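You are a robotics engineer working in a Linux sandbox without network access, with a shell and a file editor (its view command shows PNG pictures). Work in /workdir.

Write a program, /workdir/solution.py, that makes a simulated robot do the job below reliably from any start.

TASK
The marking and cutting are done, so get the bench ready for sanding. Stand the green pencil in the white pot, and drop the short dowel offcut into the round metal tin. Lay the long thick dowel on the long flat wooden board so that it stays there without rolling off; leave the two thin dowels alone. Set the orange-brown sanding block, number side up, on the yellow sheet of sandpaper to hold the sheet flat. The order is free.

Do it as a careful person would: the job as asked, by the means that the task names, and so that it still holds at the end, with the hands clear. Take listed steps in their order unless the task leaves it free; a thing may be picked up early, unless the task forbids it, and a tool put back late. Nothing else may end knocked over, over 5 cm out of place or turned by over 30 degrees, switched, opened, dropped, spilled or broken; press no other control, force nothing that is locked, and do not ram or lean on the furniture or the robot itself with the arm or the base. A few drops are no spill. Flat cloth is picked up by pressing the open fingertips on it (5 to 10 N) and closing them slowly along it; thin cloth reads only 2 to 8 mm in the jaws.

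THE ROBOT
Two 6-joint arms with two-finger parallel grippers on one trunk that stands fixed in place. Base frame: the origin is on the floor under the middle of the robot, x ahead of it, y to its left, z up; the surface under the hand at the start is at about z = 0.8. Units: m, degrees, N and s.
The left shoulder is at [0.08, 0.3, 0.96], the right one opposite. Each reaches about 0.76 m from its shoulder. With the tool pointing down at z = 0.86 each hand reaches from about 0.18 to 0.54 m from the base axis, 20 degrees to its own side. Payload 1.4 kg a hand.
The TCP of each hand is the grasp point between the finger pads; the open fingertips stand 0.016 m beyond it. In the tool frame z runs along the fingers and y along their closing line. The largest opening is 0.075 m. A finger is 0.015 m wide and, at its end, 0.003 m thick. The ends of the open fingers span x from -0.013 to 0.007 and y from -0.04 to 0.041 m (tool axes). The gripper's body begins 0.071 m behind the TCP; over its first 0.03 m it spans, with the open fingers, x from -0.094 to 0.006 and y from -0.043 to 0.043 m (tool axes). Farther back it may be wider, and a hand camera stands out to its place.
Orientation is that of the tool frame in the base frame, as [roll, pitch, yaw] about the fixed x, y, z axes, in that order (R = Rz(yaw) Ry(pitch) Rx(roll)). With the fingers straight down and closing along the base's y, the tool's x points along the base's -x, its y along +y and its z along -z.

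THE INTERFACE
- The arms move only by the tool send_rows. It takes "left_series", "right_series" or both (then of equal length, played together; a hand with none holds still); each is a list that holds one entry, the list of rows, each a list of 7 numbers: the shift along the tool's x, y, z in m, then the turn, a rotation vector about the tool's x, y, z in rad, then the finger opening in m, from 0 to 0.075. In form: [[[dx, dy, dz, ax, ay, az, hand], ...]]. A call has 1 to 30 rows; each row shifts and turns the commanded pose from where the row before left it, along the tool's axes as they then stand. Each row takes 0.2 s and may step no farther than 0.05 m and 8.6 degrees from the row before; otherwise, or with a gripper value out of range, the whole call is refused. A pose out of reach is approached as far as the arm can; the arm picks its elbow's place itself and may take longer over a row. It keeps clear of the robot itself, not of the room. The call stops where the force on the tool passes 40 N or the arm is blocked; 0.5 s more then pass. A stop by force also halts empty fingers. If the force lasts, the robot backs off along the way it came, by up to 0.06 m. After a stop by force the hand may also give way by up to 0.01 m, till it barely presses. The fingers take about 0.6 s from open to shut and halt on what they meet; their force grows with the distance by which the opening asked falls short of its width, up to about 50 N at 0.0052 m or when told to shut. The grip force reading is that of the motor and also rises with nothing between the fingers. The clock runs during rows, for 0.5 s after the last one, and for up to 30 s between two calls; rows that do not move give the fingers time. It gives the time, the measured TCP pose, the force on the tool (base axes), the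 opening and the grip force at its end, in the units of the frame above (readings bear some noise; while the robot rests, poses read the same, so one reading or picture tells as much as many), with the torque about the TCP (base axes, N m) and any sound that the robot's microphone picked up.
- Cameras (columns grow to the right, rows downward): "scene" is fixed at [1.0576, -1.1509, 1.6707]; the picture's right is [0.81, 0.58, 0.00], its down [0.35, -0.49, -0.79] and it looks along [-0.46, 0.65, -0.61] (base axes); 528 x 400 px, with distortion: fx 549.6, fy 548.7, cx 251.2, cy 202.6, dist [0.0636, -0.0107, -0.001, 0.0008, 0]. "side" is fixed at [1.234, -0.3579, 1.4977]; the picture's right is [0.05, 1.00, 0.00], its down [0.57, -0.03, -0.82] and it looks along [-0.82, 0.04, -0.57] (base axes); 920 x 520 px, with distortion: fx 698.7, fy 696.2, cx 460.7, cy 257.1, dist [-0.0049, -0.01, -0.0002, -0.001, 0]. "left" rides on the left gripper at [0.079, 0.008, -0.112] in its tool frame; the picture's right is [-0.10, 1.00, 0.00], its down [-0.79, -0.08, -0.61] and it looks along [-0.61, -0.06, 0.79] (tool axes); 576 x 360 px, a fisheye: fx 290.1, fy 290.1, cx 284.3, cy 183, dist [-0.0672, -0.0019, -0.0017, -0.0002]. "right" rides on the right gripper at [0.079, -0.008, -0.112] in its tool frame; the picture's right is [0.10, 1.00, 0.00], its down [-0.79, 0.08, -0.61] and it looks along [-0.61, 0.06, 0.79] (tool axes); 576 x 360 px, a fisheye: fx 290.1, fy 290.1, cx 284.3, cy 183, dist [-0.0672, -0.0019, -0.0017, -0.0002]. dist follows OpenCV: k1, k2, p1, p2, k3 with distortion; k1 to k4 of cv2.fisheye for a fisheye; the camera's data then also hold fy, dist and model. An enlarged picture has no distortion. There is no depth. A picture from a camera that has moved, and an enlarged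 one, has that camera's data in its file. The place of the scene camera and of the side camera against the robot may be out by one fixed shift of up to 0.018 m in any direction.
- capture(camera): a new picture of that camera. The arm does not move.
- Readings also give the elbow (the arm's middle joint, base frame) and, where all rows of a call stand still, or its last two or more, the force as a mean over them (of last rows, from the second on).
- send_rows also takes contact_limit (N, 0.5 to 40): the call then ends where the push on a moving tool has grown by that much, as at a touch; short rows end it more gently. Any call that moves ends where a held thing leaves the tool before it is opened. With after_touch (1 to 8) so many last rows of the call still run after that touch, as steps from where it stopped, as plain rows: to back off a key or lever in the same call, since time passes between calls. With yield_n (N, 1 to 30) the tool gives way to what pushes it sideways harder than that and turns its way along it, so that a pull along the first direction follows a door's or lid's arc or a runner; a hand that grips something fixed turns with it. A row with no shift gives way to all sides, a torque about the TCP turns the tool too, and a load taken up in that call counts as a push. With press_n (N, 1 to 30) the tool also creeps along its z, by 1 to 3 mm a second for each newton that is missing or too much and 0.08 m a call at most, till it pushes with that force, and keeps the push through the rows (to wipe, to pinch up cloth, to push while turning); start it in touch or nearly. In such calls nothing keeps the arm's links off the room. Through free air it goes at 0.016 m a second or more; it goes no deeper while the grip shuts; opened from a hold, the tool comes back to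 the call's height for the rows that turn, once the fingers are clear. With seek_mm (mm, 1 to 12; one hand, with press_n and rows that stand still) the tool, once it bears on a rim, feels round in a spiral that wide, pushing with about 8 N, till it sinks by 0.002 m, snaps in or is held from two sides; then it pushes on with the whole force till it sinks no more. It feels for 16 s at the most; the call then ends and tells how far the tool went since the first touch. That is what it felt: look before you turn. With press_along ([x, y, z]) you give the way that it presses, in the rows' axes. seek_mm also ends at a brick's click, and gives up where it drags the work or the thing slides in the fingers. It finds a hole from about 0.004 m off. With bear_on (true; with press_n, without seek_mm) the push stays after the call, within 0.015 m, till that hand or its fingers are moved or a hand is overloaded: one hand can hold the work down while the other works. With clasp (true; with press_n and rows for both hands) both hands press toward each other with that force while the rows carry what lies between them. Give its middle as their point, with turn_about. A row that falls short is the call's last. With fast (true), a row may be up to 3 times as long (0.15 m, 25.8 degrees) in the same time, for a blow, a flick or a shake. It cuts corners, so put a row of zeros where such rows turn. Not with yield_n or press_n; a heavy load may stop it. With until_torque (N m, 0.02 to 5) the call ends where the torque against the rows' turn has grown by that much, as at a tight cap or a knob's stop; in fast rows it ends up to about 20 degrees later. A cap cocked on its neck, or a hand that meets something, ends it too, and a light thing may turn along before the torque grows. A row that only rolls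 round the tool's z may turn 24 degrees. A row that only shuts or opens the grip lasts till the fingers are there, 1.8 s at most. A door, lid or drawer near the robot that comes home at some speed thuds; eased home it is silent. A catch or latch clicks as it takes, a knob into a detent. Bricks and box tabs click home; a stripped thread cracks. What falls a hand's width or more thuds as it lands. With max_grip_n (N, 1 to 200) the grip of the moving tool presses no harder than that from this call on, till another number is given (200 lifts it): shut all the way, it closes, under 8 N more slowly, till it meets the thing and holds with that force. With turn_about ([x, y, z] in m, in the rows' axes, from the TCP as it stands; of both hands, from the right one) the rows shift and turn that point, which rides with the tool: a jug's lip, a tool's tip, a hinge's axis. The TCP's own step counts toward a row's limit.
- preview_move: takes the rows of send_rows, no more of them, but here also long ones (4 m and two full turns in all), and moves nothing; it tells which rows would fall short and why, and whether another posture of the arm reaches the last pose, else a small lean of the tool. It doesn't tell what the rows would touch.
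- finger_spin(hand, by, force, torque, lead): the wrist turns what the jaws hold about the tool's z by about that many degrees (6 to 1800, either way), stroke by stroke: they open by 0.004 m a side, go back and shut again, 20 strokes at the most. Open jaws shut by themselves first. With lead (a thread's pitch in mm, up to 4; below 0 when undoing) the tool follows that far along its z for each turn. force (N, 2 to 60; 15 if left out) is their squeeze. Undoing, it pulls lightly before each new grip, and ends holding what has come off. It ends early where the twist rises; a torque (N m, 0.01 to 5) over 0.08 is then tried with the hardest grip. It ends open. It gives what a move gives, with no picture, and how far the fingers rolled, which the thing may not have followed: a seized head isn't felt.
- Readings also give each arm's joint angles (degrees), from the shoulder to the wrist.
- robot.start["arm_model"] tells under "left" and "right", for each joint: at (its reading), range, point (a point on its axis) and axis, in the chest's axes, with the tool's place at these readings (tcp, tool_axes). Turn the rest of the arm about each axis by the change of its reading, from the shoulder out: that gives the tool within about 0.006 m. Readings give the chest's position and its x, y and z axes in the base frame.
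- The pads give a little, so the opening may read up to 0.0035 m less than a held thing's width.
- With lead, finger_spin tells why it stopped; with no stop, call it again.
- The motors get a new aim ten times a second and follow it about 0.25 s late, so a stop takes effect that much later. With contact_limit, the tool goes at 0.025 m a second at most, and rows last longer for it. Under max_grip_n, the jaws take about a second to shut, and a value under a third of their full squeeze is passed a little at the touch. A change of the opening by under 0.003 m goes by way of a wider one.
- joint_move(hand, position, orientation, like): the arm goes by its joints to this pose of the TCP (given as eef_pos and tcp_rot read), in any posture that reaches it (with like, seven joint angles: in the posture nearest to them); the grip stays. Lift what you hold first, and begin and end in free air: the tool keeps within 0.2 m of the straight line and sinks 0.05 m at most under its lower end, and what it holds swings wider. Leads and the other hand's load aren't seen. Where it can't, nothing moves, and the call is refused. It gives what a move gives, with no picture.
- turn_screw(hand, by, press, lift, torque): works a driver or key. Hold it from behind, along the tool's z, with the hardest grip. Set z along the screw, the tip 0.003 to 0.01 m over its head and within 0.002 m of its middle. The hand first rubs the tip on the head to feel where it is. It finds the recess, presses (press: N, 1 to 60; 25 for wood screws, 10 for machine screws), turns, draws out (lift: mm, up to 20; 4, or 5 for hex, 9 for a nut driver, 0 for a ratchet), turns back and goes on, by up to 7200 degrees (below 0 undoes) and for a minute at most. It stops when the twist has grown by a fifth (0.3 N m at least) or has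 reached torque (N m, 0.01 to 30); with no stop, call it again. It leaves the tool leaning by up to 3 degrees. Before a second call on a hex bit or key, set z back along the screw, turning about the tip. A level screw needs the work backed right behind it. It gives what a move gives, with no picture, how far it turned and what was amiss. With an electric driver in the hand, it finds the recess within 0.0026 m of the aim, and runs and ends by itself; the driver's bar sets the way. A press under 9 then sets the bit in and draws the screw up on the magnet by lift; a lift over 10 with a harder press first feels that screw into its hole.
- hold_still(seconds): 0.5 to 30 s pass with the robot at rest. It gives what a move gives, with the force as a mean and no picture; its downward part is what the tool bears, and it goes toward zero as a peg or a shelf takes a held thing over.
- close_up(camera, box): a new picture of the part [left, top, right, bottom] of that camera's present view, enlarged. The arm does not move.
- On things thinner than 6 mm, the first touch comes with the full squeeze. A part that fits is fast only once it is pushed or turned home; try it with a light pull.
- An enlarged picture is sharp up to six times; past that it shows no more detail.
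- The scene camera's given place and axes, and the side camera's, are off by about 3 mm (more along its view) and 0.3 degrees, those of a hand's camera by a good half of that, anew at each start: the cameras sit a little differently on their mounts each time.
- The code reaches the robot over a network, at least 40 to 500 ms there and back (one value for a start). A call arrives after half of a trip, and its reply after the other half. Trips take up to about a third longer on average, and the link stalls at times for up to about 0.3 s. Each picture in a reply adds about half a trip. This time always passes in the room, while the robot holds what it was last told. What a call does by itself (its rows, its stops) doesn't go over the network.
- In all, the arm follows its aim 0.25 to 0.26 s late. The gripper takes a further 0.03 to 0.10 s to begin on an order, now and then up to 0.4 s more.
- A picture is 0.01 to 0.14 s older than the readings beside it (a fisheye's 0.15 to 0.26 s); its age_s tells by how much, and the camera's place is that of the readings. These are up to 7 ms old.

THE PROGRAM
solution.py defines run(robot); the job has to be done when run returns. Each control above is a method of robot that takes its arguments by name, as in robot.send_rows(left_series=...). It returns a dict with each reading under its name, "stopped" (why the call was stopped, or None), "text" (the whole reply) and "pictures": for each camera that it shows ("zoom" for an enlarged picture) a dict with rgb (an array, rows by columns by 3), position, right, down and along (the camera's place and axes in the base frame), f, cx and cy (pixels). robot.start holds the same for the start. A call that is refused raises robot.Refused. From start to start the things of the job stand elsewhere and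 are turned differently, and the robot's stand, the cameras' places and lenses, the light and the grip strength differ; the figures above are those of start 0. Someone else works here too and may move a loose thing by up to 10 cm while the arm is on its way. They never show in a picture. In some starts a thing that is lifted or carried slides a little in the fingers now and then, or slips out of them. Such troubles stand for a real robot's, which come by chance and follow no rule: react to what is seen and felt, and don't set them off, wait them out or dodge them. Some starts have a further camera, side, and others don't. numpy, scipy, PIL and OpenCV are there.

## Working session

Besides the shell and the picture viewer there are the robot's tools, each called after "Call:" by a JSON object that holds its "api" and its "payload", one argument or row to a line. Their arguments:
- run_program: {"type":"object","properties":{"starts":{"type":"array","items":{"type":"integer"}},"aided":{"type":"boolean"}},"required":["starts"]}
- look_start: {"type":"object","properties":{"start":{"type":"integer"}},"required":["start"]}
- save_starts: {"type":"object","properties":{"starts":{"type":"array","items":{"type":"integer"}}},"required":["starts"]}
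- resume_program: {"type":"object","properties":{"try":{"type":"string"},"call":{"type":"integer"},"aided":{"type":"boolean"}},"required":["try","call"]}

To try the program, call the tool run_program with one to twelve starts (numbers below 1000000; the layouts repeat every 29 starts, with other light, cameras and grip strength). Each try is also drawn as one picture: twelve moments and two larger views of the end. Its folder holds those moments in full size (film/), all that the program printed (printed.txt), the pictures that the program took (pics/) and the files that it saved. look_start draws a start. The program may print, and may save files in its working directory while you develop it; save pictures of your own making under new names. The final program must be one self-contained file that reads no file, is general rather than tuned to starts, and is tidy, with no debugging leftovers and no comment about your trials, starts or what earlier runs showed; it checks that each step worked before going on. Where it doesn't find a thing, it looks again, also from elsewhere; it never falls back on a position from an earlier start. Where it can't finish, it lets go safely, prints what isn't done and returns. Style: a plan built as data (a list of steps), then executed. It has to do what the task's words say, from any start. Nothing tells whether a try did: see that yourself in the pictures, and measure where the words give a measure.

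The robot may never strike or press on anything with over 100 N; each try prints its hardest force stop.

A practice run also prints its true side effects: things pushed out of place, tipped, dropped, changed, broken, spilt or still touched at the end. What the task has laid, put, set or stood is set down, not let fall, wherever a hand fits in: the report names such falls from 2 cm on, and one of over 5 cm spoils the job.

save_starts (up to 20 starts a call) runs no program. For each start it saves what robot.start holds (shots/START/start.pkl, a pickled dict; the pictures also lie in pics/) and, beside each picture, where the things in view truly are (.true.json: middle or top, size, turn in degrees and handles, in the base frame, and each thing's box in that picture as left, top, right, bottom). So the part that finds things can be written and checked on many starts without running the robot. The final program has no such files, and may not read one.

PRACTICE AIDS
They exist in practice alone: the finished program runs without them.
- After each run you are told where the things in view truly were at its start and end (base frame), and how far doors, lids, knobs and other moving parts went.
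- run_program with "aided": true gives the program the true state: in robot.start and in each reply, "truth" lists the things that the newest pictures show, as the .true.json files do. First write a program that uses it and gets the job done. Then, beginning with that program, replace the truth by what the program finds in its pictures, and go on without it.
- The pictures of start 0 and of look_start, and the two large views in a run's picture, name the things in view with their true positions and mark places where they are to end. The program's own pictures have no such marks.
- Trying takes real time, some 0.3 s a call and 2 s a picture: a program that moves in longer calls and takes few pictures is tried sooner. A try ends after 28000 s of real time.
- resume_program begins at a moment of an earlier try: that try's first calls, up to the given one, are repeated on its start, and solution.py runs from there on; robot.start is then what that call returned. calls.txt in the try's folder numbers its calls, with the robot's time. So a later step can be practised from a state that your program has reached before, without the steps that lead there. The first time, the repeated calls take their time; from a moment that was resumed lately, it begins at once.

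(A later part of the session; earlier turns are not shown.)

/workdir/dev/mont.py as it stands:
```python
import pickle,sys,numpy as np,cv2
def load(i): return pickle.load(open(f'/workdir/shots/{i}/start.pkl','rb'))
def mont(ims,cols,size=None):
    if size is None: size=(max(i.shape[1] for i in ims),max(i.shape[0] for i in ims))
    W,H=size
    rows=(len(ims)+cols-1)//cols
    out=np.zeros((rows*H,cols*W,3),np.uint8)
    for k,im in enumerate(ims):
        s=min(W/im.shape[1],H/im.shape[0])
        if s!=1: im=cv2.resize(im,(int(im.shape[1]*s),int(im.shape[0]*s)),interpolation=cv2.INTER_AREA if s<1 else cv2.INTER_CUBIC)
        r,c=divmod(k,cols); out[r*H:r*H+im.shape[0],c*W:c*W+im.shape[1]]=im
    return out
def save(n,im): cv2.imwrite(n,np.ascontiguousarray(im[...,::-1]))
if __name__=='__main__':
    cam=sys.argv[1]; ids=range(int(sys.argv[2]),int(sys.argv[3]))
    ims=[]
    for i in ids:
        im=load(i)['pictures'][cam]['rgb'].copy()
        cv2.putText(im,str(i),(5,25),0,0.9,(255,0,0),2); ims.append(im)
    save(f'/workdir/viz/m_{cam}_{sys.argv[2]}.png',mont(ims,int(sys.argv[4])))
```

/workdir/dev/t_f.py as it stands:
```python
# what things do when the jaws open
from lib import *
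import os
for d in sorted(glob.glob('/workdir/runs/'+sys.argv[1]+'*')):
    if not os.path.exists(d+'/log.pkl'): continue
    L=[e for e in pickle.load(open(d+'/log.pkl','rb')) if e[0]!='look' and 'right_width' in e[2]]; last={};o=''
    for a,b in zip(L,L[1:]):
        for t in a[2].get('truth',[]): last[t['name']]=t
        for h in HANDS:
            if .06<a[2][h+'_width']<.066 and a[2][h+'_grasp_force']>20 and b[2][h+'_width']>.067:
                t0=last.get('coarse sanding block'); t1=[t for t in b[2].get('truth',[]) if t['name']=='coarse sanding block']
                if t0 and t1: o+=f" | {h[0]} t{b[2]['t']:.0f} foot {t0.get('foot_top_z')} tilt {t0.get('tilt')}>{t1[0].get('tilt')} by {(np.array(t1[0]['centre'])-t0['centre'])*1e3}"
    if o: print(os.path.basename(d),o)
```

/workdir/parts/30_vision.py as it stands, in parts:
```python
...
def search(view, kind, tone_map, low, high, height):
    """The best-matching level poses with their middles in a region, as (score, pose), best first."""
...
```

```bash
cd /workdir; cat parts/70_job.py; cat dev/debug.py dev/build.sh dev/sh.sh
```

```text
# ---------------------------------------------------------------- finding things

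LOOKOUTS = {"right": np.radians([(0, 13, -5, 74, 0, 0), (-22, 36, -34, 76, 0, 0), (21, 30, -23, 73, 0, -25)]),
            "left": np.radians([(-24, 31, -28, 79, 0, 0), (-35, 35, -25, 68, 0, 25)])}


def survey(rig):
    """Look the bench over with every camera, which also tells how the arms truly stand."""
    world = rig.world
    for hand in HANDS:
        rig.shift(hand, UP * 0.1, 0.15)
        rig.follow(hand, between(world.joints[hand], PARKED), 0.17, keep_bias=False)
    for camera in itertools.chain(rig.fixed_cameras, tour(rig, reversed(HANDS))):
        sought = [name for name in KINDS if name in world.astray or KINDS[name].long]
        rig.look(camera, [name for name in sought if camera not in HANDS or name not in BYSTANDERS])


def tour(rig, hands):
    """Take the hands to their lookouts, yielding the camera at each."""
    for hand in hands:
        for lookout in LOOKOUTS[hand]:
            rig.travel(hand, lookout)
            yield hand
        rig.park(hand)


def viewpoints(rig, names):
    """Cameras to seek things with, one after the other; the hands move only as the need arises."""
    world = rig.world
    yield from rig.fixed_cameras
    rig.park(*HANDS)
    yield from rig.fixed_cameras
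    for name in filter(world.knows, sorted(names)):
        top = world.pose(name).p + UP * KINDS[name].size[2] / 2
        views = [Choice(cost, hand, tool, back) for hand in HANDS if not world.loads[hand]
                 for cost, tool, back in views_onto(top).ranked(world, hand, OPEN)[:1]]
        if views:
            _, hand, tool, _ = min(views, key=lambda view: view.cost)
            rig.travel(hand, world.reach(hand, tool))
            yield hand
            rig.park(hand)
    yield from tour(rig, HANDS)


def sight(rig, names, cameras):
    """Look till each of the things has been seen; returns those that no camera showed."""
    unseen = set(names)
    for camera in cameras:
        unseen -= rig.look(camera, [name for name in KINDS if name in unseen]).seen
        if not unseen:
            break
    return unseen


def find(rig, *names):
    """Make sure of where things are now: near their last places first, then anywhere on the bench."""
    for _ in range(2):
        names = sight(rig, names, viewpoints(rig, names))
        if not names:
            return
        for name in names:
            rig.world.lose_track(name)
    raise Trouble(f"the {' and the '.join(sorted(names))} cannot be found")


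# ---------------------------------------------------------------- taking and placing

AWKWARD = 7.0  # the cost of a grip from which a thing is better moved first
SQUEEZE = 0.03  # how far the soft arms are sent into a thing to clasp it with a few newtons
LIGHT_GRIP = 8


def glance(rig, hands, name):
    """Look at a thing and at all that a shove could have brought into the hands' way. Returns what is amiss."""
    world = rig.world
    unseen = {name} | {other for other in world.anchors.keys() - {*BYSTANDERS, "sheet"} for hand in hands
                       if not (KINDS[other].long or world.holder(other))
                       and np.linalg.norm((world.pose(other).p - world.tool(hand).p)[:2]) < 0.22}
    doubted = {name}
    for camera in (*hands, *rig.fixed_cameras):
        if unseen or camera in hands:
            view = rig.look(camera, [other for other in KINDS if other in unseen])
            unseen, doubted = unseen - view.seen, doubted | view.doubted
    return unseen & doubted


def close_in(rig, name, choices, stages, wary):
    """Bring hands toward the tool poses chosen at a thing, looking round before and after each stage.

    Returns how little the thing has moved since the choice; where too much has changed, backs off and returns None."""
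    world, planned, hands = rig.world, rig.world.pose(name), [choice.hand for choice in choices]
    for _, hand, tool, back in choices:
        rig.travel(hand, overhead(world, hand, tool.shifted(back)))
    for part in (*stages, None):
        amiss = {other for other in glance(rig, hands, name) if wary or other == name}
        moved = world.pose(name) @ planned.inverse()
        if amiss or apart(name, world.pose(name), planned) > 0.012 or not all(
                is_free(world, hand, moved @ tool, back, rig.openings[hand], (name, "bench"))
                for _, hand, tool, back in choices):
            break
        if part is None:
            return moved
        if any(rig.settle(hand, (moved @ tool).shifted(part * back), 0.004) > 0.009 for _, hand, tool, back in choices):
            break
    for hand in hands:
        rig.withdraw(hand)
    if amiss:
        rig.park(*hands)
        find(rig, *amiss)
    return None


def slide(rig, name, clasp):
    """Slide a thing over the bench between both hands' fingertips."""
    world, planned = rig.world, rig.world.pose(name)
    for hand in HANDS:
        rig.jaws(hand, 0.0)
    moved = close_in(rig, name, clasp.pokes.values(), (1.0, 0.5, 0.0), True)
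    if moved:
        squeeze = np.r_[np.linspace(0, 1, 8), np.ones(len(clasp.motion.p)), np.linspace(1, 0, 8)] * SQUEEZE
        motion = moved @ clasp.motion[np.clip(np.arange(len(squeeze)) - 8, 0, len(clasp.motion.p) - 1)]
        rig.in_step({hand: motion @ poke.tool.shifted(np.outer(squeeze, clasp.faces[hand].R[:, 0]))
                     for hand, poke in clasp.pokes.items()})
        world.put(name, motion[-1] @ planned)
        for hand in HANDS:
            rig.shift(hand, 0.06 * unit(UP - world.tool(hand).R[:, 2]))
    rig.park(*HANDS)
    find(rig, name)


def hover(rig, step):
    """Bring an open hand close over the thing, wherever that is moved to meanwhile. Returns the grip to take."""
    world, name, slides = rig.world, step.thing, step.slides
    for attempt in range(5 + slides):
        choice = choose_grip(world, step)
        clasp = slides and (choice is None or choice.cost > AWKWARD) and choose_clasp(world, step, choice)
        if clasp:
            slide(rig, name, clasp)
            slides -= 1
        elif choice:
            rig.park(other_hand(choice.hand))
            rig.jaws(choice.hand, KINDS[name].opening)
            moved = close_in(rig, name, [choice], (1.0, 0.65), wary=attempt == 0)
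            if moved:
                return choice._replace(tool=moved @ choice.tool)
        else:
            raise Trouble(f"the {name} cannot be gripped where it is")
    raise Trouble(f"the hand does not get over the {name}")


def pick(rig, step):
    """Take the step's thing and lift it a little. Returns the hand that holds it."""
    world, name = rig.world, step.thing
    find(rig, name, step.target)
    _, hand, tool, back = hover(rig, step)
    for part, tolerance, sideways in ((0.45, 0.004, 0.0015), (0.2, 0.005, 0.002), (0.0, 0.003, 0.002)):
        if rig.settle(hand, tool.shifted(part * back), tolerance, sideways) > 0.009:
            raise Trouble(f"the fingers do not get down round the {name}")
    rig.jaws(hand, 0.0, 5)
    if not rig.holds(hand, name):
        raise Trouble(f"the fingers missed the {name}")
    tool = world.tool(hand)
    world.put(name, world.pose(name).shifted(-tool.R[:, 1] * tool.into(world.pose(name).p)[1]))
    world.origins[name] = world.pose(name)
    world.take_hold(hand, name)
    rig.ease(hand)
    rig.shift(hand, 0.035 * unit(back))
    rig.look(hand)
    if step.target in HOLLOW:
        rig.travel(hand, overhead(world, hand, world.tool(hand)))
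    return hand


def place(rig, step, hand):
    """Bring the held thing to its target, wherever that is moved to meanwhile, and let go of it there."""
    world, name, target, sought = rig.world, step.thing, step.target, False
    for _ in range(6):
        choice = choose_spot(world, step, hand, world.loads[hand][1])
        if choice is None:
            raise Trouble(f"the {target} cannot be reached with the {name}")
        goal = world.pose(target).inverse() @ choice.tool @ world.loads[hand][1].inverse()
        rig.travel(hand, world.reach(hand, choice.tool.shifted(choice.back)))
        amiss = glance(rig, [hand], target)
        if amiss and not sought:
            find(rig, *amiss)
            sought = True
            continue
        for camera in rig.fixed_cameras if step.swivels else ():
            rig.look(camera, [name])
        planned = world.pose(target)
        tool = planned @ goal @ world.loads[hand][1]
        if np.linalg.norm(tool.minus(choice.tool) * (1, 1, 1, 0.1, 0.1, 0.1)) > 0.008 or not is_free(
                world, hand, tool, choice.back, KINDS[name].width + 0.014, step.rests_on):
            continue
        lower(rig, hand, tool, choice.back)
        sight(rig, [target], (hand, *rig.fixed_cameras))
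        if apart(target, world.pose(target), planned) < 0.015:
            return let_go(rig, hand, choice.back, target if target in HOLLOW else None)
        rig.shift(hand, choice.back)
    raise Trouble(f"the {name} cannot be lined up with the {target}")


def lower(rig, hand, tool, back):
    """Ease the held thing down to where it is let go, or till it bears on something just short of there."""
    world, way = rig.world, unit(back)

    def height():
        return (world.tool(hand).p - tool.p) @ way

    rig.settle(hand, tool.shifted(way * min(height(), back @ way)), 0.007)
    rig.settle(hand, tool.shifted(way * min(height(), 0.014)), 0.009)
    for near_enough in (0.001, 0.002, 0.004, 0.006, 0.008):
        if height() < near_enough or rig.lead(hand) @ way < -PRESSING:
            break
        rig.shift(hand, -way * height(), 0.02)
    if height() > 0.03:
        raise Trouble(f"something is in the way of the {world.loads[hand][0]}")
    rig.ease(hand)


def let_go(rig, hand, back, vessel=None):
    """Slacken the grip, open just enough to keep the thing from rolling, then wider, and draw the hand away."""
    world = rig.world
    rig.jaws(hand, 0.0, 4, LIGHT_GRIP)
    name = world.lose_hold(hand)
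    if vessel:
        world.forget(name)
        world.inside[name] = vessel
    rig.jaws(hand, KINDS[name].width + 0.006, 8, LIGHT_GRIP)
    rig.jaws(hand, KINDS[name].width + 0.016, 5)
    rig.shift(hand, 0.08 * unit(back if vessel else UP - 0.7 * world.tool(hand).R[:, 2]))
    rig.look(hand)


def put_back(rig, hand):
    """Set the held thing down on the bench again: where it came from, or else right below."""
    world = rig.world
    name, grip = world.loads[hand]
    spots = onto_bench(world.origins[name], grip).ranked(world, hand, KINDS[name].width + 0.014, (name, grip),
                                                         ("bench",))
    try:
        for _, tool, back in spots[:1]:
            rig.travel(hand, world.reach(hand, tool.shifted(back)))
            lower(rig, hand, tool, back)
    except Trouble as trouble:
        print(f"While putting the {name} back: {trouble}")
    if world.loads[hand]:
        height = world.pose(name).out(KINDS[name].body.corners)[:, 2].min() - BENCH_Z
        for _ in range(int(height / 0.01)):
            if rig.settle(hand, world.tool(hand).shifted(-UP * 0.01), 0.004) > 0.004:
                break
        world.lose_track(name)
        let_go(rig, hand, UP)


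def clear_hands(rig):
    """Put down what is held, draw the hands back from the work and park them."""
    world = rig.world
    for hand in HANDS * 2:
        try:
            if world.loads[hand]:
                put_back(rig, hand)
            elif world.widths[hand] > rig.openings[hand] + 0.002:
                rig.jaws(hand, world.widths[hand] + 0.012)
            rig.withdraw(hand)
            rig.park(hand)
        except Trouble as trouble:
            print(f"While clearing the {hand} hand: {trouble}")


# ---------------------------------------------------------------- the job

WARM, GREEN, DARK = np.array([1, 0, -1]), np.array([-1, 1, 0]), np.array([-0.25, -0.25, 0])


def shows_patch(rig, name, hue, area):
    """Whether some camera shows such a patch on the thing's top or in its mouth."""
    for camera in viewpoints(rig, [name]):
        view = rig.look(camera, [name])
        if name in view.seen and rig.world.patch_area(view, name, hue) > area:
            return True
    return False


def resting_place(rig, name, support):
    """A thing's pose in its support's frame, or None while it is still moving."""
    world, poses = rig.world, []
    for _ in range(2):
        rig.note(rig.robot.hold_still(seconds=1.5))
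        world.lose_track(name)
        find(rig, name, support)
        poses.append(world.pose(support).inverse() @ world.pose(name))
    return poses[1] if apart(name, *poses) < 0.012 else None


def dowel_lies_on_board(rig):
    place, half = resting_place(rig, "dowel", "board"), KINDS["board"].size / 2
    if place is None:
        return False
    ends = place.out(np.outer([-1, 1], (half[0], 0, 0)))
    return abs(place.p[0]) < 0.1 and (abs(ends[:, 1]) < half[1] - 0.012).all() and (ends[:, 2] > half[2]).all()


def block_lies_on_sheet(rig):
    place = resting_place(rig, "block", "sheet")
    return place is not None and np.hypot(*place.p[:2]) < 0.03 and shows_patch(rig, "block", DARK, 4e-5)


def offcut_is_in_tin(rig):
    return not rig.world.knows("offcut") and shows_patch(rig, "tin", WARM, 6e-5)


def pencil_is_in_pot(rig):
    return not rig.world.knows("pencil") and shows_patch(rig, "pot", GREEN, 6e-5)


Step = namedtuple("Step", "words thing target grips spots check rests_on swivels slides", defaults=((), False, 0))
PLAN = [
    Step("lay the thick dowel on the board", "dowel", "board", dowel_grips, along_board, dowel_lies_on_board,
         rests_on=("board",)),
    Step("drop the offcut into the tin", "offcut", "tin", offcut_grips, into_tin, offcut_is_in_tin),
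    Step("set the sanding block on the sandpaper", "block", "sheet", block_grips, onto_sheet, block_lies_on_sheet,
         rests_on=("bench",), slides=3),
    Step("stand the pencil in the pot", "pencil", "pot", pencil_grips, into_pot, pencil_is_in_pot, swivels=True),
]
ATTEMPTS = 3
ROUNDS = 3


def succeeds(rig, words, action):
    """Run an action that tells whether it worked; after trouble, the hands are cleared."""
    try:
        return action(rig)
    except Trouble as trouble:
        print(f"While trying to {words}: {trouble}")
        clear_hands(rig)
        return False


def carry_out(rig, step):
    def attempt(rig):
        hand = pick(rig, step)
        place(rig, step, hand)
        rig.park(hand)
        return step.check(rig)

    return any(succeeds(rig, step.words, attempt) for _ in range(ATTEMPTS))


def run(robot):
    rig, left = Rig(robot), PLAN
    succeeds(rig, "look the bench over", survey)
    for _ in range(ROUNDS):
        for step in left:
            carry_out(rig, step)
        left = [step for step in PLAN if not succeeds(rig, step.words, step.check)]
        if not left:
            break
    clear_hands(rig)
    print("Not done: " + "; ".join(step.words for step in left) if left else "The bench is ready for sanding.")


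# ---- development wrapper (not part of the final program)
import pickle as _pickle, time as _time, traceback as _tb
np.set_printoptions(precision=1, suppress=True, linewidth=220)
_NAMES={'pencil':'pencil','pen pot':'pot','dowel end':'offcut','scrap tin':'tin','thick four-spot dowel':'dowel','backer board':'board','coarse sanding block':'block','sandpaper sheet':'sheet'}
_LOG=[];_T=[0];_N=[0]
class _Spy:
    def __init__(s,robot): s._r=robot; s.start=robot.start; s.Refused=robot.Refused; _LOG.append(('start',{},robot.start))
    def __getattr__(s,n):
        f=getattr(s._r,n)
        def g(**k):
            r=f(**k); _N[0]+=1; _LOG.append((n,k,dict(r))); _T[0]=r.get('t',_T[0])
            if r.get('stopped'): print(f'#{_N[0]} STOPPED',r['stopped'])
            for key in r:
                if 'sound' in key or 'reach' in key or 'heard' in key: print(f'#{_N[0]} NOTE',key,r[key])
            return r
        return g
def _show(w,v,label):
    im=v.rgb.copy()
    for n in w.anchors:
        o=w.outline(v,n); off,cl=o.edges(3); g=(cl>.5)&(abs(off)<1.6)
        for uv,col in((o.pixels[g],(0,255,255)),(o.pixels[~g],(255,0,0))):
            for q in uv: cv2.circle(im,tuple((q*16).astype(int)),10,col,-1,cv2.LINE_AA,4)
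    cv2.putText(im,label,(5,22),0,.7,(255,255,0),2); return im
_look=Rig.look
def _dlook(s,camera,*a,**k):
    w=s.world; before=_pickle.dumps((w.mean,w.cov,{n:(p.p,p.R) for n,p in w.anchors.items()},dict(w.joints),dict(w.widths),dict(w.bench_shades),dict(w.inside),{h:l and (l[0],l[1].p,l[1].R) for h,l in w.loads.items()},set(w.astray),w.sightings))
    P0={n:w.pose(n) for n in w.anchors}; t=_time.process_time(); v=_look(s,camera,*a,**k)
    for n in v.moved:
        if n in P0 and _N[0]>20 and apart(n,P0[n],w.pose(n))>.012: print(f'#{_N[0]} JUMP {camera} {n} {apart(n,P0[n],w.pose(n))*1e3:.0f}',w.holder(n) or '')
    _LOG.append(('look',dict(camera=camera,args=a,call=_N[0]),before))
    o=f'#{_N[0]} t{_T[0]:.0f} {camera} {_time.process_time()-t:.1f}s '+''.join(str(min(9,int(v.support[n]*10))) if v.share.get(n,0)>.1 else '-' for n in KINDS)+f' moved {v.moved}'
    T={_NAMES[t['name']]:np.array(t['centre']) for t in _LOG[-2][2].get('truth',[]) if t['name'] in _NAMES}
    d={n:(w.pose(n).p-T[n])*1e3 for n in T if w.knows(n)}
    if len(d)>=5 or not hasattr(s,'_off'): s._off=np.median(list(d.values()),0)*(1,1,0) if d else np.zeros(3)
    o+=''.join(f' {n}{e-s._off}' for n,e in d.items() if np.linalg.norm(e-s._off)>5)
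    for h,l in w.loads.items():
        if l: g=l[1].inverse(); o+=f' | {l[0]} in hand {g.p*1e3} ax {np.degrees(np.arctan2(g.R[2,0],abs(g.R[0,0]))):.0f} w {w.widths[h]*1e3:.1f}'
    print(o,v.doubted-v.seen or ''); cv2.imwrite(f'v{_N[0]:03d}.jpg',_show(w,v,f'{_N[0]} {camera}')[...,::-1]); return v
Rig.look=_dlook
_FIRST=[];_glide=Rig.glide
def _dglide(s,hand,*a,**k): _glide(s,hand,*a,**k); _FIRST.append(s.world.tool(hand).p)
Rig.glide=_dglide
_travel=Rig.travel
def _dtravel(s,hand,goal):
    _travel(s,hand,goal); print(f'#{_N[0]} travel {hand} to {s.world.tool(hand,goal).p*1e3} err {(s.world.tool(hand).p-s.world.tool(hand,goal).p)*1e3}')
Rig.travel=_dtravel
_settle=Rig.settle
def _dsettle(s,hand,tool,*a,**k):
    _FIRST.clear(); n=_N[0]; m=_settle(s,hand,tool,*a,**k); r=_LOG[-1][2]
    print(f'#{_N[0]} settle x{_N[0]-n} to {tool.p*1e3} err {(s.world.tool(hand).p-tool.p)*1e3} first {(_FIRST[0]-tool.p)*1e3} lead {(read_pose(hand,s.aims[hand]).p-read_pose(hand,s.world.joints[hand]).p)*1e3} F {np.array(r[hand+"_force"])}'); return m
Rig.settle=_dsettle
_lower=lower
def lower(rig,hand,tool,back):
    n=_N[0]; _lower(rig,hand,tool,back); print(f'#{_N[0]} lower x{_N[0]-n} err {(rig.world.tool(hand).p-tool.p)*1e3}')
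_jaws=Rig.jaws
def _djaws(s,hand,opening,*a,**k):
    p=s.world.tool(hand).p; n=_N[0]; _jaws(s,hand,opening,*a,**k); r=_LOG[-1][2]
    if n==_N[0]: return
    print(f'#{_N[0]} jaws {opening*1e3:.0f} -> {s.world.widths[hand]*1e3:.1f} grip {r[hand+"_grasp_force"]} moved {(s.world.tool(hand).p-p)*1e3}')
Rig.jaws=_djaws
_ci=close_in
def close_in(rig,name,*a,**k):
    r=_ci(rig,name,*a,**k)
    if not r: print(f'{_N[0]} backed off',name)
    return r
_gl=glance
def glance(rig,*a):
    r=_gl(rig,*a)
    if r: print(f'{_N[0]} amiss',r)
    return r
for _nm in ('slide','put_back','find'):
    def _wrap(f,nm):
        def g(rig,*a): print(f'#{_N[0]} {nm}' if nm=='find' else f'{_N[0]} {nm}',[x for x in a if isinstance(x,(str,np.ndarray))]); return f(rig,*a)
        return g
    globals()[_nm]=_wrap(globals()[_nm],_nm)
_pa=World.patch_area
def _dpa(s,v,n,h): a=_pa(s,v,n,h); print(f'#{_N[0]} patch {n} {a*1e6:.0f}'); return a
World.patch_area=_dpa
def _chk(f):
    def g(rig):
        n=_N[0]; r=f(rig); print(('#' if r and _N[0]-n<9 else '')+f'{_N[0]} check {f.__name__} {r} in {_N[0]-n} calls'); return r
    return g
PLAN=[s._replace(check=_chk(s.check)) for s in PLAN]
_run=run
def run(robot):
    import io,contextlib
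    buf=io.StringIO()
    with contextlib.redirect_stdout(buf):
        try: _run(_Spy(robot))
        except Exception: print('TROUBLE CRASH',_tb.format_exc())
    open('trace.txt','w').write(buf.getvalue())
    print('\n'.join(l[:200] for l in buf.getvalue().splitlines() if not l.startswith('#') or 'STOPPED' in l or 'JUMP' in l))
    _pickle.dump(_LOG,open('log.pkl','wb'))
#!/bin/bash
cd /workdir; cat parts/*.py > solution.py
[ "$1" != final ] && cat dev/debug.py >> solution.py
python3 -c "import ast;ast.parse(open('/workdir/solution.py').read())"; wc -l solution.py
#!/bin/bash
awk -v a=$2 -v b=$3 '{n=$1; sub(/#/,"",n); n+=0; if(n>0)m=n; if(m>=a&&m<=b)print}' /workdir/runs/$1/trace.txt | cut -c1-${4:-150}
```

```bash
cd /workdir/dev; export OPENBLAS_NUM_THREADS=1; ls ../runs | tail -20; grep -n JUMP ../runs/018_start208/trace.txt; python t_f.py 018; ./sh.sh 018_start208 55 62 220; cat vv.py
```

```text
016_start204
016_start205
016_start206
016_start207
016_start208
016_start209
016_start210
016_start211
016_start212
016_start213
016_start214
017_start203
017_start65
017_start68
018_start205
018_start206
018_start208
018_start209
018_start212
018_start214
53:#59 JUMP right pot 80 
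55:#60 JUMP scene pot 81 
96:#105 JUMP left pencil 106 
98:#106 JUMP scene pencil 113 
103:#113 JUMP left pencil 126 
105:#114 JUMP scene pencil 144 
123:#129 JUMP right pencil 20 
143:#153 JUMP scene pencil 24 right
176:#182 JUMP scene block 79 
#55 travel right to [ 648.1 -508.4  935. ] err [ 0.2  0.4 -0.3]
#56 t133 right 0.8s --9-78----7 moved [] 
#57 t133 scene 0.6s 999-99--999 moved [] 
#58 settle x1 to [ 647.9 -507.9  881.2] err [0.3 0.  3.2] first [0.3 0.  3.2] lead [ -2.4  -1.1 -10.1] F [ 1.9 -0.5  1.5]
#59 JUMP right pot 80 
#59 t139 right 0.9s --6-87----4 moved ['pot'] pot[ 35. -68.   0.] 
#60 JUMP scene pot 81 
#60 t139 scene 1.0s 999-989-999 moved ['pot'] 
#62 settle x2 to [ 655.1 -510.3  859.7] err [ 0.5 -1.  -0.2] first [-2.6  1.  -3.4] lead [ 0.8 -1.8 -3.9] F [-5.3  2.   0.4]
import sys,glob,cv2
from mont import mont,save
run=glob.glob('/workdir/runs/'+sys.argv[1]+'*')[0]
ims=[cv2.imread(f'{run}/v{int(n):03d}.jpg')[...,::-1] for n in sys.argv[2].split(',')]
W=int(sys.argv[4]) if len(sys.argv)>4 else 576
save('/workdir/viz/a.png',mont(ims,int(sys.argv[3]) if len(sys.argv)>3 else 3,(W,W*5//8)))
```

```bash
cd /workdir/dev; export OPENBLAS_NUM_THREADS=1; python vv.py 018_start208 59,105,113,129,153,182 3 640; ./sh.sh 018_start208 100 200 200; cat t_f.py
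```

```text
#100 jaws 0 -> 62.8 grip 58.7 moved [ 2.3 -1.7  0.7]
#103 t222 left 0.3s 971--19---- moved [] | block in hand [ 0.2 -0.8  6.2] ax -48 w 62.8 {'thin dowel', 'tin'}
#104 travel left to [ 554.7 -144.   848.5] err [ -1.5   3.3 -11.6]
#105 JUMP left pencil 106 
#105 t228 left 0.7s --0-0-609-- moved ['pencil'] pencil[  39.3 -104.3    0. ] block[ 4.9 -4.1  3.8] | block in hand [ 3.8 -0.8  8.1] ax -48 w 62.8 {'thin dowel', 'pot', 'sheet'}
#106 JUMP scene pencil 113 
#106 t228 scene 0.7s 999-997999- moved ['pencil'] block[ 5.  -4.1  3.8] | block in hand [ 3.9 -0.7  8.1] ax -48 w 62.8 
#107 settle x1 to [ 555.6 -144.7  840.2] err [-0.8  0.3  1.2] first [-0.8  0.3  1.2] lead [ 1.2 -4.9 16.5] F [ 2.7 -2.9 -1.4]
#108 settle x1 to [ 555.6 -144.7  838.5] err [-0.3 -0.1 -0.8] first [-0.3 -0.1 -0.8] lead [ 1.8 -4.5 17.2] F [ 7.6 -8.1 -1. ]
#112 lower x6 err [ 3.3 -3.9  5.7]
#113 JUMP left pencil 126 
#113 t241 left 0.7s --0-00707-- moved ['pencil'] pencil[  59.8 -120.5    0. ] block[ 4.8 -4.4  3.1] | block in hand [ 3.2 -0.8  9.2] ax -49 w 62.8 {'thin dowel', 'pot', 'sheet'}
#114 JUMP scene pencil 144 
#114 t241 scene 0.7s 999-995999- moved ['pencil'] block[ 5.  -4.5  3.1] | block in hand [ 3.2 -0.8  9.2] ax -49 w 62.8 
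#115 jaws 0 -> 63.4 grip 9.1 moved [-0.3  0.2 -0.2]
#116 jaws 70 -> 70.4 grip 0.1 moved [-0.1  0.1  1. ]
#117 jaws 80 -> 75.0 grip 0.0 moved [ 0.1 -0.1  0.1]
#119 t253 left 0.5s 9-5-01883-- moved [] block[ 5.1 -4.4  0. ] {'pencil', 'tin'}
#120 travel left to [ 310.6  320.2 1054.9] err [-0.   0.1 -0.9]
#121 find ['block', 'sheet']
#122 t262 scene 0.9s 999-998999- moved ['block'] 
#123 find ['block', 'sheet']
#124 t267 scene 0.9s 999-998999- moved [] 
#125 t267 scene 0.9s 999-998999- moved [] 
#125 patch block 316
#125 check block_lies_on_sheet True in 5 calls
#125 find ['pencil', 'pot']
#126 t267 scene 0.8s 999-998999- moved [] 
#127 jaws 24 -> 24.2 grip 0.0 moved [-0.1  0.2 -0.1]
#128 travel right to [ 551.1 -455.1  869.1] err [0.4 1.9 1.5]
#129 JUMP right pencil 20 
#129 t280 right 0.6s 979-59--9-- moved ['pencil'] pencil[ -4.1 -21.   -0. ] 
#132 travel right to [ 553.2 -446.3  869.7] err [-2.3  1.   0.3]
132 backed off pencil
#133 jaws 24 -> 24.2 grip 0.1 moved [ 4.1 -0.6  6.9]
#135 travel right to [ 569.9 -400.7  870.6] err [-0.8  1.  -4.7]
#136 t299 right 0.6s 999--9--9-- moved [] pencil[ -4.2 -21.9  -0. ] 
#137 settle x1 to [ 541.7 -397.9  855. ] err [-0.1  0.4  2.3] first [-0.1  0.4  2.3] lead [ 1.5 -0.5  5.9] F [-0.1  0.4 -0.6]
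#138 t303 right 0.6s 999--9--9-- moved [] pencil[ -4.5 -22.3  -0. ] 
#139 settle x1 to [ 541.4 -398.3  839.9] err [-0.1 -1.   1. ] first [-0.1 -1.   1. ] lead [-0.7  0.2 -4.8] F [1.  0.3 1. ]
#140 t306 right 0.6s 999--9--9-- moved [] pencil[ -4.6 -22.2  -0. ] 
#141 settle x1 to [ 541.2 -398.3  831.3] err [ 1.2 -0.2  2.5] first [ 1.2 -0.2  2.5] lead [-2.   0.6 -7.3] F [0.3 0.2 0.4]
#142 settle x1 to [ 541.2 -398.3  820.6] err [-1.9  0.6 -3.1] first [-1.9  0.6 -3.1] lead [-0.3 -0.1 -4.3] F [-6.7  0.8 -0.3]
#143 settle x1 to [ 541.2 -398.3  812. ] err [1.  0.1 0.6] first [1.  0.1 0.6] lead [-1.5 -0.4 -4.9] F [-0.2 -0.3  0.7]
#144 jaws 0 -> 5.5 grip 58.9 moved [-0.4 -0.2 -0.1]
#147 t318 right 0.2s 999--9--9-- moved [] pencil[ -5.  -21.2   0.4] | pencil in hand [40.  -1.3  8.1] ax 0 w 5.5 
#148 travel right to [ 567.9 -400.8  870.6] err [-0.5 -0.4 -2.9]
#150 travel right to [ 567.9 -651.5 1063. ] err [-0.  -1.   1.6]
#151 t333 right 0.2s --------5-- moved [] pencil[ -5.5  -1.7 -24.4] | pencil in hand [40.1 -1.2  8.1] ax 0 w 5.5 
#152 t333 scene 0.6s 999-998909- moved [] pencil[ -5.6  -1.7 -24.4] | pencil in hand [40.1 -1.2  8.1] ax 0 w 5.5 {'pencil'}
#153 JUMP scene pencil 24 right
#153 t333 scene 0.6s 999-998999- moved ['pencil'] | pencil in hand [16.7 -1.1 12.4] ax -0 w 5.5 
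#154 t333 side 0.6s 999-89999-- moved [] | pencil in hand [16.8 -1.1 12.6] ax -0 w 5.5 
#155 travel right to [ 590.1 -651.5 1039.3] err [-0.4  2.   0.6]
#156 t340 right 0.3s --------4-- moved [] | pencil in hand [16.8 -1.1 12.6] ax -0 w 5.5 
#157 t340 scene 0.6s 999-998969- moved [] | pencil in hand [16.8 -1.1 12.4] ax -0 w 5.5 
#158 t340 scene 0.6s 999-998979- moved [] | pencil in hand [16.9 -1.1 12.3] ax -0 w 5.5 
#159 t340 side 0.7s 999-89999-- moved [] | pencil in hand [16.9 -1.1 12.1] ax -0 w 5.5 
#160 settle x1 to [ 590.9 -651.3 1039.4] err [ 0.6 -0.1 -1.4] first [ 0.6 -0.1 -1.4] lead [ 1.3 -1.7 -4.4] F [-4.6  3.6 -0.8]
#161 settle x1 to [ 575.  -651.3  926.5] err [ 0.4 -2.7  1.4] first [ 0.4 -2.7  1.4] lead [-1.8 -0.2 -8.2] F [ 0.9 -0.4  2.4]
#163 lower x4 err [ 1.1 -2.5 -0.2]
#164 t355 right 0.5s --4-31----- moved [] | pencil in hand [16.9 -1.1 12.1] ax -0 w 5.5 {'pot', 'tin'}
#165 t355 scene 0.5s 999-998979- moved [] | pencil in hand [16.1 -1.1 12.2] ax -0 w 5.5 
#166 jaws 0 -> 6.2 grip 9.8 moved [-0.1 -0.3 -0. ]
#167 jaws 14 -> 14.2 grip 0.1 moved [0.1 0.2 0. ]
#168 jaws 24 -> 24.2 grip 0.0 moved [-0.  -0.2 -0. ]
#170 t367 right 0.2s -----7----- moved [] 
#171 travel right to [ 311.  -284.8 1059.4] err [ 1.8  1.2 -0.3]
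#172 t375 scene 0.6s 999-9989-9- moved [] 
#172 patch pot 272
#172 check pencil_is_in_pot True in 1 calls
#173 find ['dowel', 'board']
#174 t378 scene 1.0s 999-9989-9- moved [] 
#175 find ['dowel', 'board']
#176 t382 scene 1.0s 999-9989-9- moved [] 
#176 check dowel_lies_on_board True in 4 calls
#177 t382 scene 0.5s 999-9989-9- moved [] 
#177 patch tin 472
#177 check offcut_is_in_tin True in 1 calls
#178 find ['block', 'sheet']
#179 t388 scene 0.9s 999-9989-9- moved [] 
#180 find ['block', 'sheet']
#181 t392 scene 0.8s 999-9989-9- moved [] 
#182 JUMP scene block 79 
#182 t392 scene 0.8s 999-9967-9- moved ['block'] block[ 12.6 -17.2   0. ] 
#182 patch block 196
#182 check block_lies_on_sheet True in 5 calls
#183 t392 scene 0.5s 999-9967-9- moved [] block[ 12.5 -17.3   0. ] 
#183 patch pot 276
#183 check pencil_is_in_pot True in 1 calls
The bench is ready for sanding.
# what things do when the jaws open
from lib import *
import os
for d in sorted(glob.glob('/workdir/runs/'+sys.argv[1]+'*')):
    if not os.path.exists(d+'/log.pkl'): continue
    L=[e for e in pickle.load(open(d+'/log.pkl','rb')) if e[0]!='look' and 'right_width' in e[2]]; last={};o=''
    for a,b in zip(L,L[1:]):
        for t in a[2].get('truth',[]): last[t['name']]=t
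        for h in HANDS:
            if .06<a[2][h+'_width']<.066 and a[2][h+'_grasp_force']>20 and b[2][h+'_width']>.067:
                t0=last.get('coarse sanding block'); t1=[t for t in b[2].get('truth',[]) if t['name']=='coarse sanding block']
                if t0 and t1: o+=f" | {h[0]} t{b[2]['t']:.0f} foot {t0.get('foot_top_z')} tilt {t0.get('tilt')}>{t1[0].get('tilt')} by {(np.array(t1[0]['centre'])-t0['centre'])*1e3}"
    if o: print(os.path.basename(d),o)
```

View /workdir/viz/a.png

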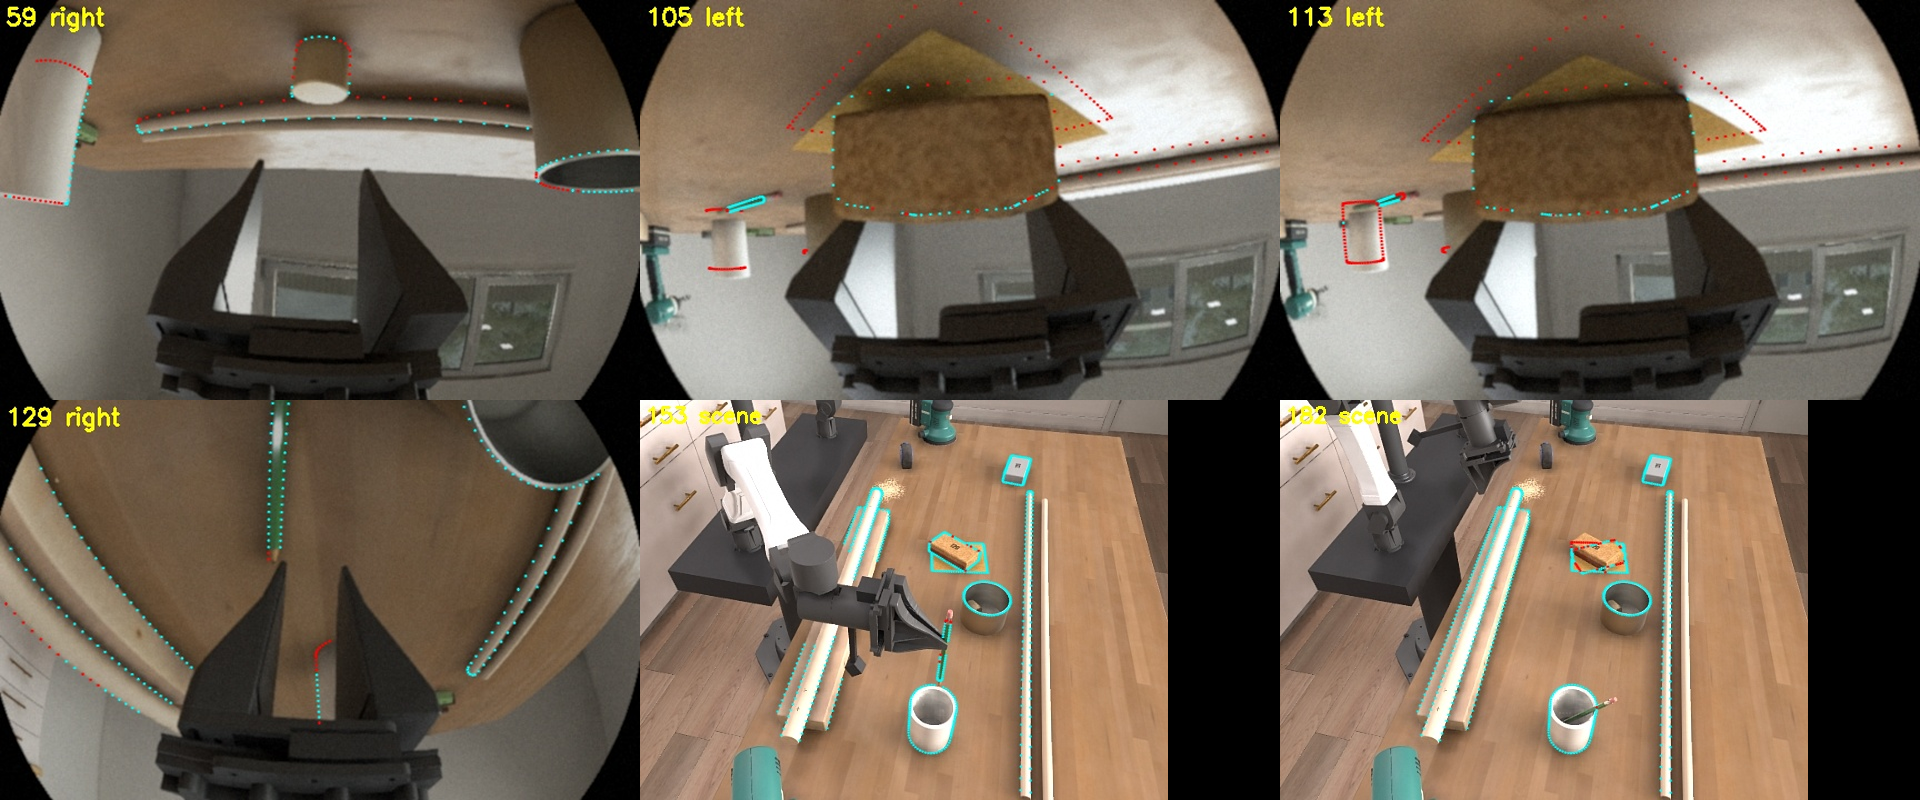

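```bash
cd /workdir/dev; export OPENBLAS_NUM_THREADS=1; cat lib.py; cat t_a.py; grep -H JUMP ../runs/01[568]*/trace.txt | sed 's#../runs/##; s#/trace.txt##' | awk '{print $1,$3,$4,$5,$6}' | column -c 200
```

```text
import sys,pickle,json,glob,time
sys.path.insert(0,'/workdir/dev')
for _f in sorted(glob.glob('/workdir/parts/[1-9]*.py')): exec(compile(open(_f).read(),_f,'exec'))
from mont import load,mont,save
np.set_printoptions(precision=1,suppress=True,linewidth=220)
NAMES={'pencil':'pencil','pen pot':'pot','dowel end':'offcut','scrap tin':'tin','thick four-spot dowel':'dowel','backer board':'board','coarse sanding block':'block','sandpaper sheet':'sheet','thin dowel':'thin dowel','fine sanding block':'grey block'}
def truthposes(T,out=None):
    out={} if out is None else out
    for t in T:
        if t['name']=='backer board top': t=dict(name='backer board',centre=[*t['top'][:2],.819],yaw=t['yaw'])
        n=NAMES.get(t['name'])
        if not n: continue
        y=t.get('yaw')
        if y is None: c=np.array(t['own_corners']); y=heading(c[0]-c[3])
        if n=='thin dowel' and n in out and abs(out[n].p[0]-t['centre'][0])>.01: n='other thin dowel'
        out[n]=flat_pose(*t['centre'],y)
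    return out
def starttruth(i):
    out={}
    for c in ['scene','side','left','right']:
        try: truthposes(json.load(open(f'/workdir/shots/{i%29}/pics/000_{c}.true.json'))['things'],out)
        except FileNotFoundError: pass
    return out
def feed(w,r):
    for h in HANDS:
        T=Pose(np.array(r[h+'_eef_pos'])-SHOULDER[h],Rotation.from_euler('xyz',r[h+'_tcp_rot'],degrees=True).as_matrix())
        w.joints[h]=joints_for(T); w.widths[h]=r[h+'_width']
def show(w,v,S=1,robot=True,label=''):
    im=cv2.resize(v.rgb,None,fx=S,fy=S,interpolation=cv2.INTER_CUBIC)
    def dots(uv,col,r=10):
        for q in (uv+.5)*S-.5: cv2.circle(im,tuple((q*16).astype(int)),r,col,-1,cv2.LINE_AA,4)
    for n in w.anchors:
        o=w.outline(v,n); off,cl=o.edges(3); g=(cl>.5)&(abs(off)<1.6); dots(o.pixels[g],(0,255,255)); dots(o.pixels[~g],(255,0,0))
    if robot:
        for s,P in v.robot_parts:
            X,sp,_=silhouette(s,P,v.pose.p); X=(X[:,None]+np.linspace(-.5,.5,12)[:,None]*sp[:,None]).reshape(-1,3); uv,ok=v.project(X); dots(uv[ok],(255,0,255),5)
    cv2.putText(im,label,(5,22),0,.7,(255,255,0),2)
    return im
def errs(w,T):
    names=[n for n in T if w.knows(n) and 'thin' not in n]
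    if not names: return 'nothing'
    d={n:w.pose(n).p-T[n].p for n in names}; m=np.median(list(d.values()),0); o=f'off {m[:2]*1e3} '
    for n in T:
        if not w.knows(n): o+=f'[{n} MISSING] '
        elif n in d:
            e=np.linalg.norm(d[n]-m)*1e3; y=(heading(w.pose(n).R[:,0])-heading(T[n].R[:,0])+90)%180-90 if len(KINDS[n].turns)>1 and n!='offcut' else 0
            o+=f'{n[:3]} {e:.0f}' +(f'/{y:.0f}' if abs(y)>2 else '')+('!!! ' if e>10 or abs(y)>5 else ' ')
    return o
def restore(run,call,apply=True):
    """World right after (or before) the look whose capture was call number `call`."""
    L=pickle.load(open(glob.glob('/workdir/runs/'+run+'*')[0]+'/log.pkl','rb'))
    for k,e in enumerate(L):
        if e[0]=='look' and e[1]['call']==call: break
    else: raise KeyError(call)
    st=pickle.loads(e[2]); w=World()
    w.mean,w.cov,an,w.joints,w.widths,w.bench_shades,w.inside,lo=st[:8]
    w.astray=st[8] if len(st)>8 else set()
    if len(st)>9: w.sightings=st[9]
    w.anchors={n:Pose(*p) for n,p in an.items()}; w.loads={h:l and (l[0],Pose(l[1],l[2])) for h,l in lo.items()}
    cam=e[1]['camera']; pic=L[k-1][2]['pictures'][cam]
    v=w.observe(cam,pic,*e[1]['args']) if apply else None
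    return w,v,pic,e[1],L[k-1][2]
from lib import *
ims=[]
for run,c,S in eval(sys.argv[1]):
    w,v,pic,e,r=restore(run,c); uv,_=v.project(w.pose(sys.argv[2]).p); H=v.rgb.shape
    im=show(w,v,S,False); raw=cv2.resize(v.rgb,None,fx=S,fy=S,interpolation=cv2.INTER_CUBIC)
    x,y=(uv*S).astype(int); x=np.clip(x,200,im.shape[1]-200); y=np.clip(y,160,im.shape[0]-160)
    ims.append(np.vstack([raw[y-160:y+160,x-200:x+200],im[y-160:y+160,x-200:x+200]])); print(c,v.camera,{k:round(s,2) for k,s in v.support.items()})
cv2.imwrite('/workdir/viz/a.png',np.hstack(ims)[...,::-1])bash: column: command not found
```

```bash
cd /workdir/dev; cat > t_reg.py <<'E'
import glob,sys,re,os
n=0;bad=0
for d in sorted(sum((glob.glob('/workdir/runs/'+p+'*') for p in sys.argv[1:]),[])):
    for l in open(d+'/trace.txt'):
        m=re.match(r'#(\d+) t\d+ (left|right) \S+ (\S{11}) ',l)
        if not m or int(m[1])<20: continue
        s=m[3]; K=['board','dowel','thin','othin','pot','tin','block','sheet','pencil','grey','offcut']
        held=re.search(r'\| (\w+) in hand',l); held=held and held[1]
        v=[int(c) for k,c in zip(K,s) if c!='-' and k!=held and k not in('othin',)]
        n+=1
        if len(v)>=2 and sorted(v)[len(v)//2]<5 : bad+=1; print(os.path.basename(d),l[:150].strip())
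print(n,bad)
E
python t_reg.py 015 016 018
```

```text
015_start122 #92 t185 right 0.4s --00-387--- moved [] pencil[ 0.1  5.5 -0. ] | block in hand [-16.9  -0.8  19.8] ax 40 w 62.9
015_start151 #85 t204 right 0.3s --0--399--- moved [] pencil[ 0.   5.7 -0. ] | block in hand [-14.3   0.9  22.1] ax 52 w 62.8
015_start151 #92 t214 right 0.3s --3--399--- moved [] pencil[-0.1  5.1 -0. ] | block in hand [-13.4   0.9  22.2] ax 52 w 62.8
016_start203 #95 t191 right 0.3s --00--99-2- moved [] pencil[  1.7 -14.8  -0. ] | block in hand [-0.7 -0.   5.5] ax 40 w 63.0
016_start204 #54 t106 right 0.7s --4146----4 moved [] pencil[ 0.1 -6.6 -0. ]
016_start204 #57 t110 right 0.8s --7020----4 moved [] pencil[ 0.1 -6.7 -0. ]
016_start204 #71 t126 right 0.5s --9020----0 moved [] pencil[ 0.1 -6.7 -0. ] | offcut in hand [-3.3 -0.   5.5] ax 47 w 29.4
016_start204 #99 t173 left 0.3s --01-499--- moved [] pencil[ 0.  -6.9 -0. ] | block in hand [-1.3  0.6  3.9] ax 48 w 63.0
016_start204 #109 t186 left 0.6s --1-32994-- moved [] pencil[-0.3 -7.3 -0.1] | block in hand [-0.8  1.   2.7] ax 48 w 63.0
016_start205 #129 t279 left 0.6s --4--342--- moved [] | block in hand [0.4 0.9 5.6] ax -48 w 62.9
016_start208 #53 t127 right 0.5s --2-53----0 moved [] tin[16.7 95.6 -0. ]
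016_start208 #58 t135 right 0.6s --1-42----0 moved [] tin[18.7 95.7 -0. ]
016_start209 #210 t434 right 0.5s --5---2--4- moved [] block[-13.    3.3 -16. ]
016_start209 #289 t584 right 0.4s --4---2--9- moved [] block[ -3.3  31.3 -16. ]
016_start211 #111 t209 left 0.6s --0-00920-- moved [] pencil[ 1.3 -5.1 -0. ] block[4.7 0.8 4.9] | block in hand [-0.7 -1.2  5.9] ax -48 w 63.0
016_start211 #120 t220 left 0.6s --0-00612-- moved [] pencil[ 1.2 -5.3 -0. ] block[4.9 1.8 3. ] | block in hand [ 0.6 -1.1  7.3] ax -49 w 63.0
016_start212 #59 t109 right 0.7s --6-30----0 moved [] pencil[-1.3 -8.9  0. ] offcut[-4.7  6.6 -0. ] tin[-17.2  14.6   0. ]
018_start205 #116 t253 left 0.5s --3--086--- moved [] | block in hand [-1.6  0.6  5.5] ax -48 w 62.9 {'thin dowel', 'tin'}
018_start205 #127 t271 left 0.3s --40-3680-- moved [] {'other thin dowel', 'pencil', 'tin'}
018_start208 #105 t228 left 0.7s --0-0-609-- moved ['pencil'] pencil[  39.3 -104.3    0. ] block[ 4.9 -4.1  3.8] | block in hand [ 3.8 -0.8  8.1] ax -48 w 62.8 {'t
018_start208 #113 t241 left 0.7s --0-00707-- moved ['pencil'] pencil[  59.8 -120.5    0. ] block[ 4.8 -4.4  3.1] | block in hand [ 3.2 -0.8  9.2] ax -49 w 62.8 {'t
018_start208 #164 t355 right 0.5s --4-31----- moved [] | pencil in hand [16.9 -1.1 12.1] ax -0 w 5.5 {'pot', 'tin'}
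528 22
```

```bash
cd /workdir/dev; export OPENBLAS_NUM_THREADS=1; grep -H JUMP ../runs/01[568]*/trace.txt | sed 's#../runs/##; s#/trace.txt##; s/JUMP//; s/start//' | paste - - - - ; cat > t_m.py <<'E'
from mont import mont,save
import sys,glob,cv2
ims=[]
for a in sys.argv[1].split():
    r,n=a.split(':'); run=glob.glob('/workdir/runs/'+r.replace('_','_start')+'*')[0]
    im=cv2.imread(f'{run}/v{int(n):03d}.jpg')[...,::-1].copy(); cv2.putText(im,r,(5,50),0,.7,(255,255,0),2); ims.append(im)
W=int(sys.argv[3]) if len(sys.argv)>3 else 576
save('/workdir/viz/a.png',mont(ims,int(sys.argv[2]),(W,W*5//8)))
E
python t_m.py "016_204:54 016_204:57 016_204:71 016_211:111 016_205:129 018_205:116 016_204:99 016_204:109 015_122:92" 3 600
```

```text
015_151:#68  scene block 72 	016_203:#108  right block 41 	016_203:#108  right sheet 23 	016_203:#145  scene pencil 14 
016_204:#120  scene pencil 13 	016_206:#60  right tin 64 	016_208:#66  scene tin 92 	016_208:#124  left pencil 17 
016_209:#102  side block 61 	016_209:#106  scene block 48 	016_209:#110  side block 49 	016_209:#113  scene block 48 
016_209:#117  side block 48 	016_209:#120  scene block 49 	016_209:#152  side block 49 	016_209:#167  scene block 41 
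016_209:#181  scene block 30 	016_209:#188  side block 43 	016_209:#192  scene block 48 	016_209:#196  side block 49 
016_209:#199  scene block 48 	016_209:#203  side block 49 	016_209:#230  side block 15 	016_209:#240  scene block 48 
016_209:#259  scene block 71 	016_209:#286  scene block 43 	016_209:#290  scene block 30 	016_209:#313  scene block 15 
016_210:#142  scene pencil 14 	016_212:#54  scene tin 54 	016_212:#60  scene tin 23 	016_214:#90  right block 75 
016_214:#150  scene pencil 13 	018_208:#59  right pot 80 	018_208:#60  scene pot 81 	018_208:#105  left pencil 106 
018_208:#106  scene pencil 113 	018_208:#113  left pencil 126 	018_208:#114  scene pencil 144 	018_208:#129  right pencil 20 
018_208:#153  scene pencil 24 right	018_208:#182  scene block 79 	018_209:#23  scene pencil 18 	018_212:#35  right pencil 19 
018_214:#26  scene pencil 13 			
```

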